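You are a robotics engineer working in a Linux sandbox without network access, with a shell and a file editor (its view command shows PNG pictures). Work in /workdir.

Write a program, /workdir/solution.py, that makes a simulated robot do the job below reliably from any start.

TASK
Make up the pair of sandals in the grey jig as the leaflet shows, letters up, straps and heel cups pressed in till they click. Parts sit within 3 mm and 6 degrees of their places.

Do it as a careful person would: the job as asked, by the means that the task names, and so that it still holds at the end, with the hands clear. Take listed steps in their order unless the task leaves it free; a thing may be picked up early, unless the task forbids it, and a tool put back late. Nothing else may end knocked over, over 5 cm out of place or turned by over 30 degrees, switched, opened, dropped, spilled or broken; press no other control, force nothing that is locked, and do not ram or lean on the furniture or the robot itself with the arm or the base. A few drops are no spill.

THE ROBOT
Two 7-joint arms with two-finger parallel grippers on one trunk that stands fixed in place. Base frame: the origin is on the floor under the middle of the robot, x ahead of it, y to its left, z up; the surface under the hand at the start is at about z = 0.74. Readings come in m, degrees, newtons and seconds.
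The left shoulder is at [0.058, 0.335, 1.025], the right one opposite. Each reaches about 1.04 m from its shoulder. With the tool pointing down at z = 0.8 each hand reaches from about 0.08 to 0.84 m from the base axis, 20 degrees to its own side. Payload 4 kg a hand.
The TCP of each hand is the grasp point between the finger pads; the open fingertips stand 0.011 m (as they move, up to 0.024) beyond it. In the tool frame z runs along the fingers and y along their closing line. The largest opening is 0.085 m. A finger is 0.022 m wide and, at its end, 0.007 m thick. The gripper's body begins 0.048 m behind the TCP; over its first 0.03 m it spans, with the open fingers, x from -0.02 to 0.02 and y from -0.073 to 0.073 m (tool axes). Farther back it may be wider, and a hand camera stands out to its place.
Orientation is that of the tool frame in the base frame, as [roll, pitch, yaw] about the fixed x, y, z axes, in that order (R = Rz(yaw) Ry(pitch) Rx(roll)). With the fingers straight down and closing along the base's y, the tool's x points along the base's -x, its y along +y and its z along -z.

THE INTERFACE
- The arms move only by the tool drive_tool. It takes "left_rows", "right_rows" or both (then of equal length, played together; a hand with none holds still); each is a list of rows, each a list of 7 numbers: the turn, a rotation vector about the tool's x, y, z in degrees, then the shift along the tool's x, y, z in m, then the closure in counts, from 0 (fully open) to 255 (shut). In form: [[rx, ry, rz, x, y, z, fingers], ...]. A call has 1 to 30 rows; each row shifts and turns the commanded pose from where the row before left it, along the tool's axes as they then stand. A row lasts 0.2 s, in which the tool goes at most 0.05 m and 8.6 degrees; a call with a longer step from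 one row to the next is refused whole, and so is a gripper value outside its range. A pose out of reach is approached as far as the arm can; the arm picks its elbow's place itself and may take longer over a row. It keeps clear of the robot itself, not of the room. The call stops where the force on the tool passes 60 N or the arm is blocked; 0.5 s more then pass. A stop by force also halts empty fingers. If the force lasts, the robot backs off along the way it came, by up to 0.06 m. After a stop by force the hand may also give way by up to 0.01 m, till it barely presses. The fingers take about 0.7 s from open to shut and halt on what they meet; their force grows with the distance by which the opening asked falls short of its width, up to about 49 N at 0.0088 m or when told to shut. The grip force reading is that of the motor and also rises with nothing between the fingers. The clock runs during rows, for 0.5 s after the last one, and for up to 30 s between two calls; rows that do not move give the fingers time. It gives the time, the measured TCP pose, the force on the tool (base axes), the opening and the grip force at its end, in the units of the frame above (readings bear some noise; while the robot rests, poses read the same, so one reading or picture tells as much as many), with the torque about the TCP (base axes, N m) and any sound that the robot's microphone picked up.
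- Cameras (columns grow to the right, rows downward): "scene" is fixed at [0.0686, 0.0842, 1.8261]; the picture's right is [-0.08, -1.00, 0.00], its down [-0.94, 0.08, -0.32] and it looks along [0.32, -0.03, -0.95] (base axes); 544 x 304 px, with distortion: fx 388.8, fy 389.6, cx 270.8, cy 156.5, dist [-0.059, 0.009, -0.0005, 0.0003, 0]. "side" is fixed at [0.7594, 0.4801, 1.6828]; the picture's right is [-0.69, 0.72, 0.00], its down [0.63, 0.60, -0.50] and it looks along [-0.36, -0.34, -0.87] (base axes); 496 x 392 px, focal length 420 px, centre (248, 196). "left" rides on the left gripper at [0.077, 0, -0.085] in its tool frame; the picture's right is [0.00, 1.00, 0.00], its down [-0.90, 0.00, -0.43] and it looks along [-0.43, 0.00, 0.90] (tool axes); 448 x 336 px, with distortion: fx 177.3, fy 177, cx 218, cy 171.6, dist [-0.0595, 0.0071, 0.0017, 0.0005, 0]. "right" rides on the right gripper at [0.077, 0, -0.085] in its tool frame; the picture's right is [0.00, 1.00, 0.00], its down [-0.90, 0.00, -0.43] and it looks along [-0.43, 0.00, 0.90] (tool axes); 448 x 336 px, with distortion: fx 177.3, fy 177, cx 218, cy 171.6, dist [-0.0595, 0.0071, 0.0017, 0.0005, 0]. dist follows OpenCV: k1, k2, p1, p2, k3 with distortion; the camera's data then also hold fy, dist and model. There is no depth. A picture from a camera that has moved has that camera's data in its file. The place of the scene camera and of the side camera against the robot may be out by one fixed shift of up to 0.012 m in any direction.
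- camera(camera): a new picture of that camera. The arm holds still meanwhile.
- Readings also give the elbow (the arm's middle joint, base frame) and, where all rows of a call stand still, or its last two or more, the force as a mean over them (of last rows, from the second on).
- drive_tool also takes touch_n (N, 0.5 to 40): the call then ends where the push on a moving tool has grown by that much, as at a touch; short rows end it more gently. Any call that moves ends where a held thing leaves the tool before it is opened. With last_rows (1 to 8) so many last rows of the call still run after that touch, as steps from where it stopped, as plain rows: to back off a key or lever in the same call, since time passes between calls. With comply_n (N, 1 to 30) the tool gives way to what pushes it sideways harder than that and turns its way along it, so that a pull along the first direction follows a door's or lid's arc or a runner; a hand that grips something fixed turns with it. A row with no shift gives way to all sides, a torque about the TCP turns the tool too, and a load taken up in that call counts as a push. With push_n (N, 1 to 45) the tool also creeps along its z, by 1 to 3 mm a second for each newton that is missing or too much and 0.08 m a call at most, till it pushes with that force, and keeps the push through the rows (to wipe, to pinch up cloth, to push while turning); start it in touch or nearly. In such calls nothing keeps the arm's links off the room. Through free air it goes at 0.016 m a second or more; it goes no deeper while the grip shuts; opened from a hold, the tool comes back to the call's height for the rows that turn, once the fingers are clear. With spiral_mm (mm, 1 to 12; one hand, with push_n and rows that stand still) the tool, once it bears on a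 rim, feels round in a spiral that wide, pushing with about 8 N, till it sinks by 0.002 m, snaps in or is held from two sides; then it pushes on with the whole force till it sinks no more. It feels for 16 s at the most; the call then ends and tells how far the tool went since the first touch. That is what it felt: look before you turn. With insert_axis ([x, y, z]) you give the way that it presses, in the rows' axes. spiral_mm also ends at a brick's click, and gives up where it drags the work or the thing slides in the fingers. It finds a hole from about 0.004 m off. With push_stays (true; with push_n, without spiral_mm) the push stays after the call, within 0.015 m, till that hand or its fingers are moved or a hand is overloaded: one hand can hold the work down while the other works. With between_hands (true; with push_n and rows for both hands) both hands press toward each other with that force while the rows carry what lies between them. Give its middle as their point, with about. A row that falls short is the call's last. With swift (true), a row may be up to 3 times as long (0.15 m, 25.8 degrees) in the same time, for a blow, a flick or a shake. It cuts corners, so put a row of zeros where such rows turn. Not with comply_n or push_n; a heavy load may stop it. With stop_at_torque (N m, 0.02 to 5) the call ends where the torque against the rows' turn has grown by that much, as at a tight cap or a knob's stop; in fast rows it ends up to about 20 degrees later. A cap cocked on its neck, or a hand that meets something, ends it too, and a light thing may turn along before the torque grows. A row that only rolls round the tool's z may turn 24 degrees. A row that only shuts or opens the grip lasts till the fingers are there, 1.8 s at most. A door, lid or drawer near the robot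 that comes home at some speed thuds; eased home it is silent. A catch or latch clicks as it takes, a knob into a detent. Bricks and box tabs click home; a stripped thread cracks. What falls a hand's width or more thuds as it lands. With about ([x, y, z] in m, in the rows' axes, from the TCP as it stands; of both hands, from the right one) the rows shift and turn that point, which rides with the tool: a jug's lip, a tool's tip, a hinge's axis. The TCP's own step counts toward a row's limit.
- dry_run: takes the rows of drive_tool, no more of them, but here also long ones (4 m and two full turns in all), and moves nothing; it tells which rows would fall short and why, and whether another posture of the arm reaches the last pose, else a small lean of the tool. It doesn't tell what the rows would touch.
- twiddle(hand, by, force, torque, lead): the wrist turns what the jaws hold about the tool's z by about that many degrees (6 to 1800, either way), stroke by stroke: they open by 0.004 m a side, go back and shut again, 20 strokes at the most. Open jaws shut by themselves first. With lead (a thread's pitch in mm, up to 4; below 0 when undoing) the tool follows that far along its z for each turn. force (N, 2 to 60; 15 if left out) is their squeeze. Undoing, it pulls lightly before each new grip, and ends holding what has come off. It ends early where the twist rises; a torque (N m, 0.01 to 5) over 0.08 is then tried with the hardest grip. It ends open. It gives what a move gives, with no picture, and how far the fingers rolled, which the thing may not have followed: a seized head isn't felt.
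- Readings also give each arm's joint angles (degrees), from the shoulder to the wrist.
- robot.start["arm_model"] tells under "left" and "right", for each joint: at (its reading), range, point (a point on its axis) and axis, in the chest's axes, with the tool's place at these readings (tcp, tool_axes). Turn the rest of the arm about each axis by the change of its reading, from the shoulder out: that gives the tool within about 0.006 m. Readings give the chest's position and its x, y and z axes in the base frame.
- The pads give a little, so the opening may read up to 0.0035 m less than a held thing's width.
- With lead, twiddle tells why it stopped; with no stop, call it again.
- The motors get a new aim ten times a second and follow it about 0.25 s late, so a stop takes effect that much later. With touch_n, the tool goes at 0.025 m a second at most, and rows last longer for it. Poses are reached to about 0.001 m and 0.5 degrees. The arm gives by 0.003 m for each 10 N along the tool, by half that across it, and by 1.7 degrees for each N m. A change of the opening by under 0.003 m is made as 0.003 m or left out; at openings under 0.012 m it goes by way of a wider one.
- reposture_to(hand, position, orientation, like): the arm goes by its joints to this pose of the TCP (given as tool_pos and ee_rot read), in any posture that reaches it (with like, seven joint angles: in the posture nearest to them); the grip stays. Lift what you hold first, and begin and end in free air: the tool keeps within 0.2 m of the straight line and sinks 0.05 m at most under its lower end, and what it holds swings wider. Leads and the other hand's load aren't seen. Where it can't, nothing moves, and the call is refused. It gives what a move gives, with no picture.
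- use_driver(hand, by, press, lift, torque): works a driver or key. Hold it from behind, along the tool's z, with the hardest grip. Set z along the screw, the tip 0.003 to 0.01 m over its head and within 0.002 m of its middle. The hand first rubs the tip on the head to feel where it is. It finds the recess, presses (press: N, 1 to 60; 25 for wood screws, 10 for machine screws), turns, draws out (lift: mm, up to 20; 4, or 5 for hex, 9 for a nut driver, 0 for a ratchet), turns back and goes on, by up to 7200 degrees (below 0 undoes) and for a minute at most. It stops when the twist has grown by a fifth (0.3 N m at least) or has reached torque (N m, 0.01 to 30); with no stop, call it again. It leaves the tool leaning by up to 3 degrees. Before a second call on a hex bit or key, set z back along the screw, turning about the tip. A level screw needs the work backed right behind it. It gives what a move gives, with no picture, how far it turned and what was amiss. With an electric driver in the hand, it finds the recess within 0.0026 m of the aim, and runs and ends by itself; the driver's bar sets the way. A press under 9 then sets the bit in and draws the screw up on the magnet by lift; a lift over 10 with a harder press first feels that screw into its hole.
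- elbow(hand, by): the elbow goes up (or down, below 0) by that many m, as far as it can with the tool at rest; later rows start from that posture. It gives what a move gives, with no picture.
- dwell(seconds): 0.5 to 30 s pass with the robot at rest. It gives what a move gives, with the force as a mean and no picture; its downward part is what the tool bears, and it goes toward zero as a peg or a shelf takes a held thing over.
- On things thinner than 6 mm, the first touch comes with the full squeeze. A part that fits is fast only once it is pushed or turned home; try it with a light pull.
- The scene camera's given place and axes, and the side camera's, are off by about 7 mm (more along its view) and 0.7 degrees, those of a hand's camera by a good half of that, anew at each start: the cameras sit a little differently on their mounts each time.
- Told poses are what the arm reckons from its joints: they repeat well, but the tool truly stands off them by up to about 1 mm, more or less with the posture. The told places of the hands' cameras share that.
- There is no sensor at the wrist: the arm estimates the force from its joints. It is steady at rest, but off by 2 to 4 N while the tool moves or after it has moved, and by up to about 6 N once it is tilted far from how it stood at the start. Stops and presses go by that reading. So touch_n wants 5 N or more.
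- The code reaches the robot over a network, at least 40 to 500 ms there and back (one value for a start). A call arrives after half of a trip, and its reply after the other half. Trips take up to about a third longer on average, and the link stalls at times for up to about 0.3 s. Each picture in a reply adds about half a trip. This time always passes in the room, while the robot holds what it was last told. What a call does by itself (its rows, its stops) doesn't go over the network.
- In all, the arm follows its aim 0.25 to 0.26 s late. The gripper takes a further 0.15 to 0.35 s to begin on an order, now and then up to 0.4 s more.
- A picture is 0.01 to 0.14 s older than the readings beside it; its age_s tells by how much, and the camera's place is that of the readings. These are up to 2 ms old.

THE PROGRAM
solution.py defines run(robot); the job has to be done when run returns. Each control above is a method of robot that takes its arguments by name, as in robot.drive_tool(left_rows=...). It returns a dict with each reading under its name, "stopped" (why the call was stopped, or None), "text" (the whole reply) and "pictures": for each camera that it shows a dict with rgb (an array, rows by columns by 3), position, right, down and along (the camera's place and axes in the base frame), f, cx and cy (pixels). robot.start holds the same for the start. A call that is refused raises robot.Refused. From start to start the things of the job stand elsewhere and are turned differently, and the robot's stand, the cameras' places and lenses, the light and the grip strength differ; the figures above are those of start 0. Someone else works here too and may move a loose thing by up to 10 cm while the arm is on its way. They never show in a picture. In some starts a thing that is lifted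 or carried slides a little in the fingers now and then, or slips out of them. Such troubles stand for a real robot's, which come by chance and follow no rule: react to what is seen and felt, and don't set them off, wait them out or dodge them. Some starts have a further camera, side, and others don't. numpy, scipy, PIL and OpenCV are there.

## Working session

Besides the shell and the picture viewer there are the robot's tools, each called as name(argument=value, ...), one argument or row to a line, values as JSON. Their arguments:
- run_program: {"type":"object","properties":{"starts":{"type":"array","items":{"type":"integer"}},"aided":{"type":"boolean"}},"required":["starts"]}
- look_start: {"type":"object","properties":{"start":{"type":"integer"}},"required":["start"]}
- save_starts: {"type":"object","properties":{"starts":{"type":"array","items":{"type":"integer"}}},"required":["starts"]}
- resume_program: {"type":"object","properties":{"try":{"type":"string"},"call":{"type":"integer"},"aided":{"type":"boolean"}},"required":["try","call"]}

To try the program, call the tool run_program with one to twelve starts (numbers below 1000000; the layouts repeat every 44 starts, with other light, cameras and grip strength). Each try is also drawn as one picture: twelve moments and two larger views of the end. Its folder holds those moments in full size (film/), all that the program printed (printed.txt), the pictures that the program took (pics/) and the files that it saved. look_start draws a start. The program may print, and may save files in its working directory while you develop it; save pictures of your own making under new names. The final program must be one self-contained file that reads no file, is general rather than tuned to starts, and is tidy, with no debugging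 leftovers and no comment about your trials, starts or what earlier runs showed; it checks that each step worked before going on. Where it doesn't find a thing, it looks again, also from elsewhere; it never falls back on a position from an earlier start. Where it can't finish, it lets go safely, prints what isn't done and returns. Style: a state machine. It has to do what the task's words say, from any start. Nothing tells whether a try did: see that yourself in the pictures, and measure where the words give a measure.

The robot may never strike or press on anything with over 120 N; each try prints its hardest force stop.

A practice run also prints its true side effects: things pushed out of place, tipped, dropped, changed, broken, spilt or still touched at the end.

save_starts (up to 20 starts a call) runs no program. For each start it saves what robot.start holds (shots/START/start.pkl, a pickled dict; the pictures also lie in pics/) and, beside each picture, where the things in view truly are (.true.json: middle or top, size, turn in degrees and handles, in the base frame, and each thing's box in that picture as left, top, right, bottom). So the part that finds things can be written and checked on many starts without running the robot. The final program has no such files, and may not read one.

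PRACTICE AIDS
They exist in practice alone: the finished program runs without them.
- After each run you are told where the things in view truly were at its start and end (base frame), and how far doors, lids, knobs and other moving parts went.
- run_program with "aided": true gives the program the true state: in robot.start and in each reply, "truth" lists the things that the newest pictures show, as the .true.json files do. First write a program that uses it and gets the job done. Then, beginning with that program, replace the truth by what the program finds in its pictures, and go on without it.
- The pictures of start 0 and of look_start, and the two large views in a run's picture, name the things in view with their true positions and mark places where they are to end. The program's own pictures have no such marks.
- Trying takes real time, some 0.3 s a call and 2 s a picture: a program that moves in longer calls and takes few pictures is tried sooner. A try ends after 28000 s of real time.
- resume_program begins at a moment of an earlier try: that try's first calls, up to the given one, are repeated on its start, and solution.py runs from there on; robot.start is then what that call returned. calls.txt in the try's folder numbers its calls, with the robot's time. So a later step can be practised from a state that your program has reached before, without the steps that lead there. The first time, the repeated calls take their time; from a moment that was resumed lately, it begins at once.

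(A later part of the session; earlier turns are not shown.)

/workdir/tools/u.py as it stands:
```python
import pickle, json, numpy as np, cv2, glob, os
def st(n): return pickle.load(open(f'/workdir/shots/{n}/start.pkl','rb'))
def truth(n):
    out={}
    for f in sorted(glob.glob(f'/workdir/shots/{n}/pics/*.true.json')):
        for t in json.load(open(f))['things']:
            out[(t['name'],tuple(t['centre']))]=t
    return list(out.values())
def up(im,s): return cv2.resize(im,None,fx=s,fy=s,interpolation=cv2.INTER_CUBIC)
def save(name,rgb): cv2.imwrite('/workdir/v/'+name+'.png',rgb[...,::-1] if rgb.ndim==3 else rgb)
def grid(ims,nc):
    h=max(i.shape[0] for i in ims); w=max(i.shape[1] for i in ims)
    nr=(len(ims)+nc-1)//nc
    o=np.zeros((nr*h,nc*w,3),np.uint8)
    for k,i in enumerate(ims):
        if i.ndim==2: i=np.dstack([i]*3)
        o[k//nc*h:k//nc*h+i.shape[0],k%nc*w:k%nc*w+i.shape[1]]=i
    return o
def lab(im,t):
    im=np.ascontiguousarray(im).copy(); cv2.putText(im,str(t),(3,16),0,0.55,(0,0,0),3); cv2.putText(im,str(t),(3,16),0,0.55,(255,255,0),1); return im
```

View /workdir/v/s0_scene.png

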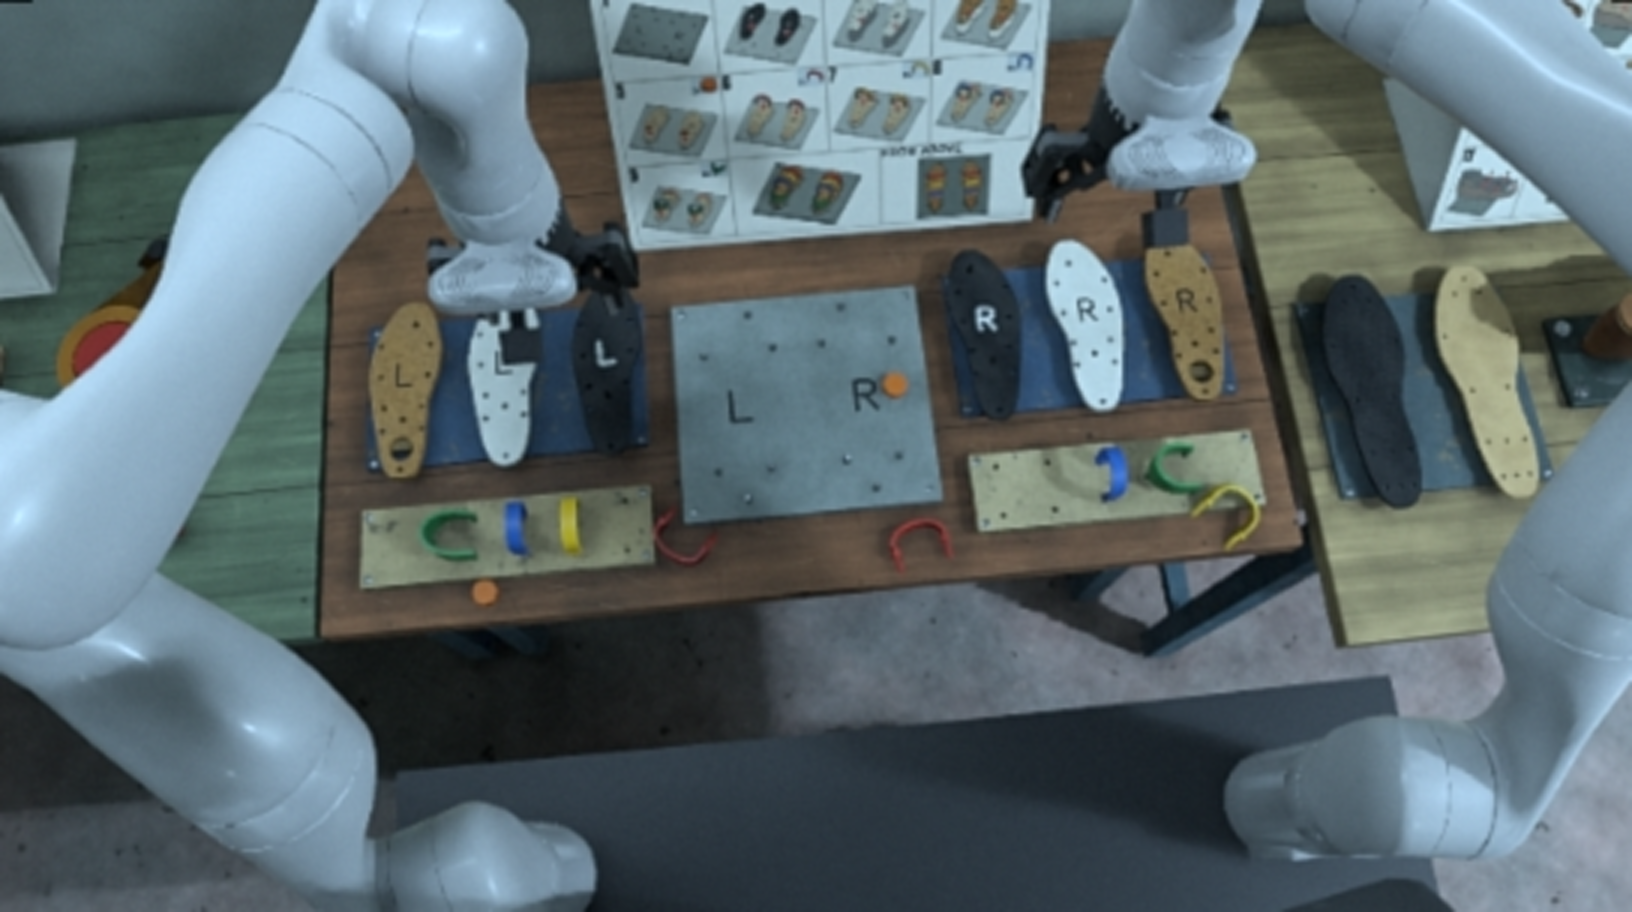

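View /workdir/v/s0_side.png

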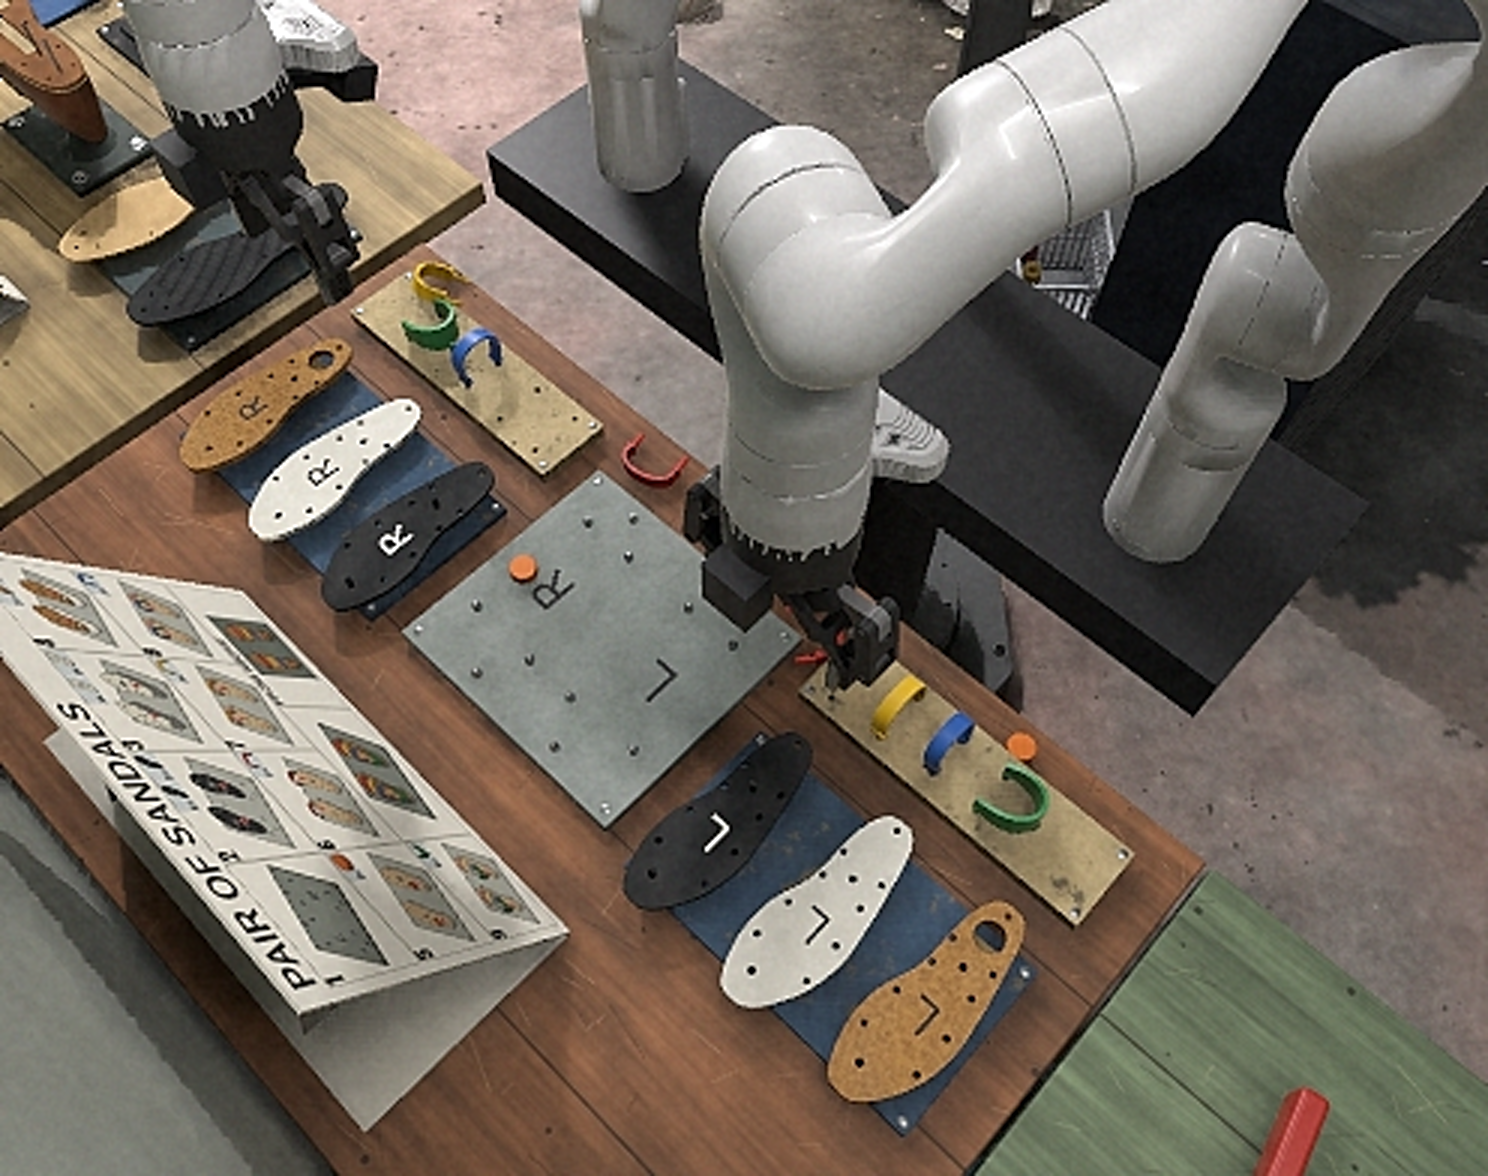

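View /workdir/v/scenes_a.png

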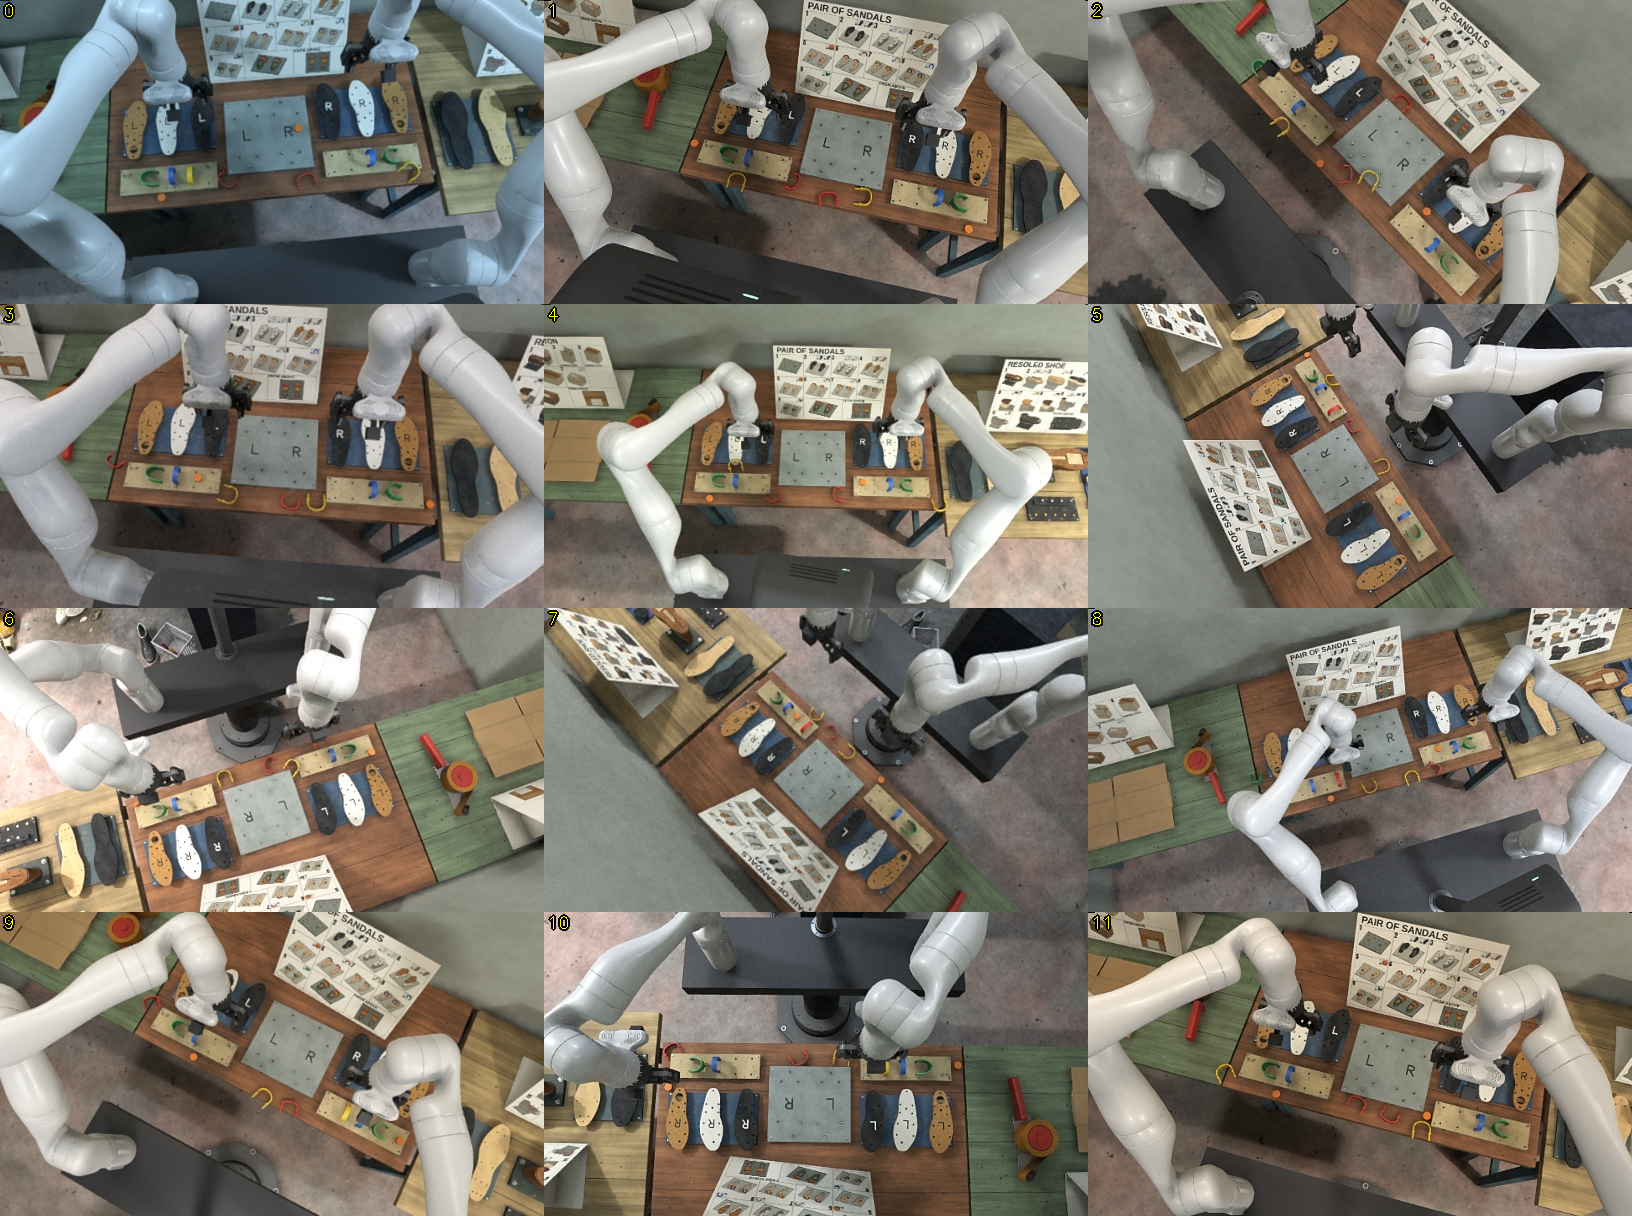

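```bash
cd /workdir/tools; python3 -c "
from u import *
for n in range(0,12):
    T=truth(n); d=st(n)
    print('==',n,list(d['pictures']),d['left_tool_pos'],d['right_tool_pos'],d['chest position'],len(T))
    for t in sorted(T,key=lambda t:t['name']): print('  ',t['name'][:22].ljust(22),t['centre'],t['yaw'],t['tilt'],t['foot_top_z'],t['size'])
" | head -130
```

```text
== 0 ['scene', 'right', 'left', 'side'] [0.4817, 0.2518, 1.0143] [0.5116, -0.1828, 1.0436] [-0.0, 0.0, 1.0248] 16
   blue strap             [0.373, 0.338, 0.775] -90.0 3 [0.744, 0.806] [0.014, 0.047, 0.062]
   blue strap             [0.373, -0.222, 0.775] -90.0 3 [0.744, 0.806] [0.014, 0.047, 0.062]
   green heel cup         [0.373, 0.405, 0.768] -90.0 0 [0.744, 0.792] [0.049, 0.045, 0.048]
   green heel cup         [0.373, -0.285, 0.768] -90.0 0 [0.744, 0.792] [0.049, 0.045, 0.048]
   left sandal footbed    [0.53, 0.452, 0.764] -2.0 0 [0.76, 0.768] [0.185, 0.07, 0.008]
   left sandal midsole    [0.535, 0.352, 0.763] 0.0 0 [0.76, 0.766] [0.185, 0.07, 0.006]
   left sandal outsole    [0.535, 0.25, 0.77] 0.0 0 [0.76, 0.779] [0.185, 0.07, 0.019]
   orange heel cushion    [0.322, 0.378, 0.745] -61.0 0 [0.74, 0.75] [0.024, 0.024, 0.01]
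   orange heel cushion    [0.49, -0.032, 0.757] -75.0 0 [0.752, 0.762] [0.024, 0.024, 0.01]
   red strap              [0.358, 0.187, 0.747] -56.0 90 [0.74, 0.754] [0.014, 0.056, 0.044]
   red strap              [0.329, -0.038, 0.747] 175.0 90 [0.74, 0.754] [0.014, 0.056, 0.044]
   right sandal footbed   [0.535, -0.334, 0.764] 0.0 0 [0.76, 0.768] [0.185, 0.07, 0.008]
   right sandal midsole   [0.535, -0.232, 0.763] 0.0 0 [0.76, 0.766] [0.185, 0.07, 0.006]
   right sandal outsole   [0.535, -0.13, 0.77] 0.0 0 [0.76, 0.779] [0.185, 0.07, 0.019]
   yellow strap           [0.373, 0.289, 0.77] -90.0 3 [0.744, 0.797] [0.014, 0.054, 0.053]
   yellow strap           [0.329, -0.335, 0.758] -8.0 69 [0.734, 0.782] [0.014, 0.054, 0.053]
== 1 ['scene', 'right', 'left', 'side'] [0.442, 0.1256, 1.0389] [0.4803, -0.2562, 1.0434] [-0.0001, 0.0001, 1.0248] 16
   blue strap             [0.423, 0.188, 0.775] -90.0 3 [0.744, 0.806] [0.014, 0.047, 0.062]
   blue strap             [0.423, -0.372, 0.775] -90.0 3 [0.744, 0.806] [0.014, 0.047, 0.062]
   green heel cup         [0.423, 0.255, 0.768] -90.0 0 [0.744, 0.792] [0.049, 0.045, 0.048]
   green heel cup         [0.423, -0.435, 0.768] -90.0 0 [0.744, 0.792] [0.049, 0.045, 0.048]
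   left sandal footbed    [0.577, 0.301, 0.764] -5.0 0 [0.76, 0.768] [0.185, 0.07, 0.008]
   left sandal midsole    [0.585, 0.202, 0.763] 0.0 0 [0.76, 0.766] [0.185, 0.07, 0.006]
   left sandal outsole    [0.585, 0.1, 0.77] 0.0 0 [0.76, 0.779] [0.185, 0.07, 0.019]
   orange heel cushion    [0.445, 0.375, 0.745] 98.0 0 [0.74, 0.75] [0.024, 0.024, 0.01]
   orange heel cushion    [0.36, -0.476, 0.745] 70.0 0 [0.74, 0.75] [0.024, 0.024, 0.01]
   red strap              [0.39, 0.049, 0.747] 53.0 90 [0.74, 0.754] [0.014, 0.056, 0.044]
   red strap              [0.358, -0.067, 0.747] 177.0 90 [0.74, 0.754] [0.014, 0.056, 0.044]
   right sandal footbed   [0.58, -0.487, 0.764] -5.0 0 [0.76, 0.768] [0.185, 0.07, 0.008]
   right sandal midsole   [0.585, -0.382, 0.763] 0.0 0 [0.76, 0.766] [0.185, 0.07, 0.006]
   right sandal outsole   [0.585, -0.28, 0.77] 0.0 0 [0.76, 0.779] [0.185, 0.07, 0.019]
   yellow strap           [0.353, 0.209, 0.747] 156.0 90 [0.74, 0.754] [0.014, 0.054, 0.053]
   yellow strap           [0.389, -0.164, 0.747] 73.0 90 [0.74, 0.754] [0.014, 0.054, 0.053]
== 2 ['scene', 'right', 'left', 'side'] [0.4544, 0.2983, 1.0339] [0.5123, -0.1809, 1.0113] [-0.0002, -0.0001, 1.0248] 16
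   blue strap             [0.423, 0.338, 0.775] -90.0 3 [0.744, 0.806] [0.014, 0.047, 0.062]
   blue strap             [0.423, -0.222, 0.775] -90.0 3 [0.744, 0.806] [0.014, 0.047, 0.062]
   green heel cup         [0.423, 0.528, 0.764] -103.0 0 [0.74, 0.788] [0.049, 0.045, 0.048]
   green heel cup         [0.423, -0.285, 0.768] -90.0 0 [0.744, 0.792] [0.049, 0.045, 0.048]
   left sandal footbed    [0.585, 0.454, 0.764] 0.0 0 [0.76, 0.768] [0.185, 0.07, 0.008]
   left sandal midsole    [0.585, 0.352, 0.763] 0.0 0 [0.76, 0.766] [0.185, 0.07, 0.006]
   left sandal outsole    [0.585, 0.25, 0.77] 0.0 0 [0.76, 0.779] [0.185, 0.07, 0.019]
   orange heel cushion    [0.358, 0.171, 0.745] -61.0 0 [0.74, 0.75] [0.024, 0.024, 0.01]
   orange heel cushion    [0.486, -0.147, 0.745] -76.0 180 [0.74, 0.751] [0.024, 0.024, 0.01]
   red strap              [0.674, 0.142, 0.75] 5.0 97 [0.739, 0.76] [0.014, 0.056, 0.044]
   red strap              [0.389, 0.096, 0.747] 125.0 90 [0.74, 0.754] [0.014, 0.056, 0.044]
   right sandal footbed   [0.585, -0.334, 0.764] 0.0 0 [0.76, 0.768] [0.185, 0.07, 0.008]
   right sandal midsole   [0.585, -0.232, 0.763] 0.0 0 [0.76, 0.766] [0.185, 0.07, 0.006]
   right sandal outsole   [0.585, -0.13, 0.77] 0.0 0 [0.76, 0.779] [0.185, 0.07, 0.019]
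   yellow strap           [0.349, 0.342, 0.747] -175.0 90 [0.74, 0.754] [0.014, 0.054, 0.053]
   yellow strap           [0.427, 0.033, 0.759] -163.0 90 [0.752, 0.766] [0.014, 0.054, 0.053]
== 3 ['scene', 'right', 'left', 'side'] [0.4385, 0.1392, 1.0471] [0.4246, -0.1764, 1.0739] [-0.0001, 0.0002, 1.0247] 16
   blue strap             [0.373, 0.288, 0.775] -90.0 3 [0.744, 0.806] [0.014, 0.047, 0.062]
   blue strap             [0.373, -0.272, 0.775] -90.0 3 [0.744, 0.806] [0.014, 0.047, 0.062]
   green heel cup         [0.373, 0.355, 0.768] -90.0 0 [0.744, 0.792] [0.049, 0.045, 0.048]
   green heel cup         [0.373, -0.335, 0.768] -90.0 0 [0.744, 0.792] [0.049, 0.045, 0.048]
   left sandal footbed    [0.528, 0.403, 0.764] 1.0 0 [0.76, 0.768] [0.185, 0.07, 0.008]
   left sandal midsole    [0.535, 0.302, 0.763] 0.0 0 [0.76, 0.766] [0.185, 0.07, 0.006]
   left sandal outsole    [0.535, 0.2, 0.77] 0.0 0 [0.76, 0.779] [0.185, 0.07, 0.019]
   orange heel cushion    [0.376, 0.23, 0.76] -36.0 0 [0.755, 0.765] [0.024, 0.024, 0.01]
   orange heel cushion    [0.351, -0.445, 0.745] -27.0 0 [0.74, 0.75] [0.024, 0.024, 0.01]
   red strap              [0.416, 0.491, 0.747] -27.0 90 [0.74, 0.754] [0.014, 0.056, 0.044]
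   red strap              [0.328, -0.041, 0.747] -27.0 90 [0.74, 0.754] [0.014, 0.056, 0.044]
   right sandal footbed   [0.535, -0.384, 0.764] 0.0 0 [0.76, 0.768] [0.185, 0.07, 0.008]
   right sandal midsole   [0.535, -0.282, 0.763] 0.0 0 [0.76, 0.766] [0.185, 0.07, 0.006]
   right sandal outsole   [0.535, -0.18, 0.77] 0.0 0 [0.76, 0.779] [0.185, 0.07, 0.019]
   yellow strap           [0.335, 0.136, 0.747] 46.0 90 [0.74, 0.754] [0.014, 0.054, 0.053]
   yellow strap           [0.334, -0.116, 0.747] -118.0 90 [0.74, 0.754] [0.014, 0.054, 0.053]
== 4 ['scene', 'right', 'left', 'side'] [0.5042, 0.202, 0.9842] [0.4854, -0.2442, 1.0484] [-0.0001, 0.0001, 1.0248] 16
   blue strap             [0.423, 0.288, 0.775] -90.0 3 [0.744, 0.806] [0.014, 0.047, 0.062]
   blue strap             [0.423, -0.272, 0.775] -90.0 3 [0.744, 0.806] [0.014, 0.047, 0.062]
   green heel cup         [0.423, 0.355, 0.768] -90.0 0 [0.744, 0.792] [0.049, 0.045, 0.048]
   green heel cup         [0.423, -0.335, 0.768] -90.0 0 [0.744, 0.792] [0.049, 0.045, 0.048]
   left sandal footbed    [0.58, 0.404, 0.764] -4.0 0 [0.76, 0.768] [0.185, 0.07, 0.008]
   left sandal midsole    [0.585, 0.302, 0.763] 0.0 0 [0.76, 0.766] [0.185, 0.07, 0.006]
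   left sandal outsole    [0.585, 0.2, 0.77] 0.0 0 [0.76, 0.779] [0.185, 0.07, 0.019]
   orange heel cushion    [0.364, 0.386, 0.745] 49.0 0 [0.74, 0.75] [0.024, 0.024, 0.01]
   orange heel cushion    [0.434, -0.178, 0.76] -36.0 0 [0.755, 0.765] [0.024, 0.024, 0.01]
   red strap              [0.377, 0.148, 0.747] 14.0 90 [0.74, 0.754] [0.014, 0.056, 0.044]
   red strap              [0.391, -0.091, 0.747] -105.0 90 [0.74, 0.754] [0.014, 0.056, 0.044]
   right sandal footbed   [0.577, -0.377, 0.764] 4.0 0 [0.76, 0.768] [0.185, 0.07, 0.008]
   right sandal midsole   [0.585, -0.282, 0.763] 0.0 0 [0.76, 0.766] [0.185, 0.07, 0.006]
   right sandal outsole   [0.585, -0.18, 0.77] 0.0 0 [0.76, 0.779] [0.185, 0.07, 0.019]
   yellow strap           [0.489, 0.299, 0.759] -171.0 45 [0.735, 0.783] [0.014, 0.054, 0.053]
   yellow strap           [0.36, -0.459, 0.747] 177.0 90 [0.74, 0.754] [0.014, 0.054, 0.053]
== 5 ['scene', 'right', 'left', 'side'] [0.4367, 0.1433, 1.083] [0.4289, -0.166, 1.0638] [-0.0001, 0.0001, 1.0248] 16
   blue strap             [0.523, 0.338, 0.775] -90.0 3 [0.744, 0.806] [0.014, 0.047, 0.062]
   blue strap             [0.524, -0.218, 0.775] -90.0 4 [0.744, 0.806] [0.014, 0.047, 0.062]
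   green heel cup         [0.523, 0.405, 0.768] -90.0 0 [0.744, 0.792] [0.049, 0.045, 0.048]
   green heel cup         [0.523, -0.285, 0.768] -90.0 0 [0.744, 0.792] [0.049, 0.045, 0.048]
   left sandal footbed    [0.685, 0.454, 0.764] 0.0 0 [0.76, 0.768] [0.185, 0.07, 0.008]
   left sandal midsole    [0.685, 0.355, 0.763] 1.0 0 [0.76, 0.766] [0.185, 0.07, 0.006]
   left sandal outsole    [0.685, 0.25, 0.77] 0.0 0 [0.76, 0.779] [0.185, 0.07, 0.019]
   orange heel cushion    [0.505, 0.285, 0.76] 7.0 0 [0.755, 0.765] [0.024, 0.024, 0.01]
   orange heel cushion    [0.49, -0.395, 0.745] 131.0 0 [0.74, 0.75] [0.024, 0.024, 0.01]
   red strap              [0.494, -0.039, 0.747] 162.0 90 [0.74, 0.754] [0.014, 0.056, 0.044]
   red strap              [0.523, -0.121, 0.766] -90.0 3 [0.744, 0.788] [0.014, 0.056, 0.044]
   right sandal footbed   [0.683, -0.33, 0.764] 3.0 0 [0.76, 0.768] [0.185, 0.07, 0.008]
   right sandal midsole   [0.685, -0.232, 0.763] 0.0 0 [0.76, 0.766] [0.185, 0.07, 0.006]
   right sandal outsole   [0.685, -0.13, 0.77] 0.0 0 [0.76, 0.779] [0.185, 0.07, 0.019]
   yellow strap           [0.484, 0.149, 0.747] -41.0 90 [0.74, 0.754] [0.014, 0.054, 0.053]
   yellow strap           [0.466, -0.239, 0.753] -180.0 63 [0.735, 0.771] [0.014, 0.054, 0.053]
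== 6 ['scene', 'right', 'left', 'side'] [0.4412, 0.128, 1.0469] [0.471, -0.2718, 1.0771] [0.0001, -0.0, 1.0248] 16
   blue strap             [0.473, 0.238, 0.775] -90.0 3 [0.744, 0.806] [0.014, 0.047, 0.062]
   blue strap             [0.473, -0.322, 0.775] -90.0 3 [0.744, 0.806] [0.014, 0.047, 0.062]
   green heel cup         [0.473, 0.305, 0.768] -90.0 0 [0.744, 0.792] [0.049, 0.045, 0.048]
   green heel cup         [0.473, -0.385, 0.768] -90.0 0 [0.744, 0.792] [0.049, 0.045, 0.048]
   left sandal footbed    [0.635, 0.354, 0.764] 0.0 0 [0.76, 0.768] [0.185, 0.07, 0.008]
   left sandal midsole    [0.635, 0.252, 0.763] 0.0 0 [0.76, 0.766] [0.185, 0.07, 0.006]
   left sandal outsole    [0.635, 0.15, 0.77] 0.0 0 [0.76, 0.779] [0.185, 0.07, 0.019]
   orange heel cushion    [0.502, 0.382, 0.76] 30.0 0 [0.755, 0.765] [0.024, 0.024, 0.01]
   orange heel cushion    [0.426, -0.463, 0.752] 164.0 53 [0.738, 0.766] [0.024, 0.024, 0.01]
   red strap              [0.407, 0.223, 0.747] -173.0 90 [0.74, 0.754] [0.014, 0.056, 0.044]
   red strap              [0.431, 0.025, 0.747] 39.0 90 [0.74, 0.754] [0.014, 0.056, 0.044]
   right sandal footbed   [0.627, -0.427, 0.764] -2.0 0 [0.76, 0.768] [0.185, 0.07, 0.008]
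   right sandal midsole   [0.635, -0.332, 0.763] 0.0 0 [0.76, 0.766] [0.185, 0.07, 0.006]
   right sandal outsole   [0.635, -0.23, 0.77] 0.0 0 [0.76, 0.779] [0.185, 0.07, 0.019]
   yellow strap           [0.466, 0.096, 0.755] 90.0 70 [0.734, 0.775] [0.014, 0.054, 0.053]
   yellow strap           [0.428, -0.145, 0.747] -17.0 90 [0.74, 0.754] [0.014, 0.054, 0.053]
== 7 ['scene', 'right', 'left', 'side'] [0.4497, 0.097, 1.0817] [0.4021, -0.2225, 1.0901] [0.0001, -0.0001, 1.0247] 16
   blue strap             [0.523, 0.288, 0.775] -90.0 3 [0.744, 0.806] [0.014, 0.047, 0.062]
   blue strap             [0.523, -0.272, 0.775] -90.0 3 [0.744, 0.806] [0.014, 0.047, 0.062]
   green heel cup         [0.523, 0.355, 0.768] -90.0 0 [0.744, 0.792] [0.049, 0.045, 0.048]
   green heel cup         [0.523, -0.335, 0.768] -90.0 0 [0.744, 0.792] [0.049, 0.045, 0.048]
   left sandal footbed    [0.676, 0.404, 0.764] -4.0 0 [0.76, 0.768] [0.185, 0.07, 0.008]
   left sandal midsole    [0.685, 0.302, 0.763] 0.0 0 [0.76, 0.766] [0.185, 0.07, 0.006]
   left sandal outsole    [0.685, 0.2, 0.77] 0.0 0 [0.76, 0.779] [0.185, 0.07, 0.019]
   orange heel cushion    [0.463, 0.165, 0.745] 134.0 0 [0.74, 0.75] [0.024, 0.024, 0.01]
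   orange heel cushion    [0.516, -0.232, 0.76] -11.0 0 [0.755, 0.765] [0.024, 0.024, 0.01]
   red strap              [0.463, -0.097, 0.747] -102.0 90 [0.74, 0.754] [0.014, 0.056, 0.044]Exception ignored on flushing sys.stdout:
BrokenPipeError: [Errno 32] Broken pipe
```

look_start(
  start=1,
)

```text
time: 0.0
left_tool_pos: [0.442, 0.1256, 1.0389]
left_ee_rot: [-180.0, 0.0, -180.0]
left_contact_force: [0.0, 0.0, 0.0]
left_torque: [0.0, 0.0, 0.0]
left_width: 0.0851
left_grasp_force: 0.1
left_joint angles: [0.6, 22.6, -40.2, 85.3, 14.7, 77.5, 138.2]
left_elbow: [0.2182, 0.335, 1.4151]
right_tool_pos: [0.4803, -0.2562, 1.0434]
right_ee_rot: [179.9, 0.1, 180.0]
right_contact_force: [0.0, 0.0, 0.0]
right_torque: [0.0, 0.0, 0.0]
right_width: 0.0851
right_grasp_force: 0.0
right_joint angles: [-34.2, 35.6, -77.0, 85.6, 34.7, 85.9, 137.3]
right_elbow: [0.2528, -0.473, 1.3711]
chest position: [-0.0001, 0.0001, 1.0248]
chest axes: [[1.0, 0.0004, 0.0], [-0.0004, 1.0, 0.0], [0.0, 0.0, 1.0]]
pictures: runs/004_start1/pics/000_scene.png, runs/004_start1/pics/000_right.png, runs/004_start1/pics/000_left.png, runs/004_start1/pics/000_side.png
```

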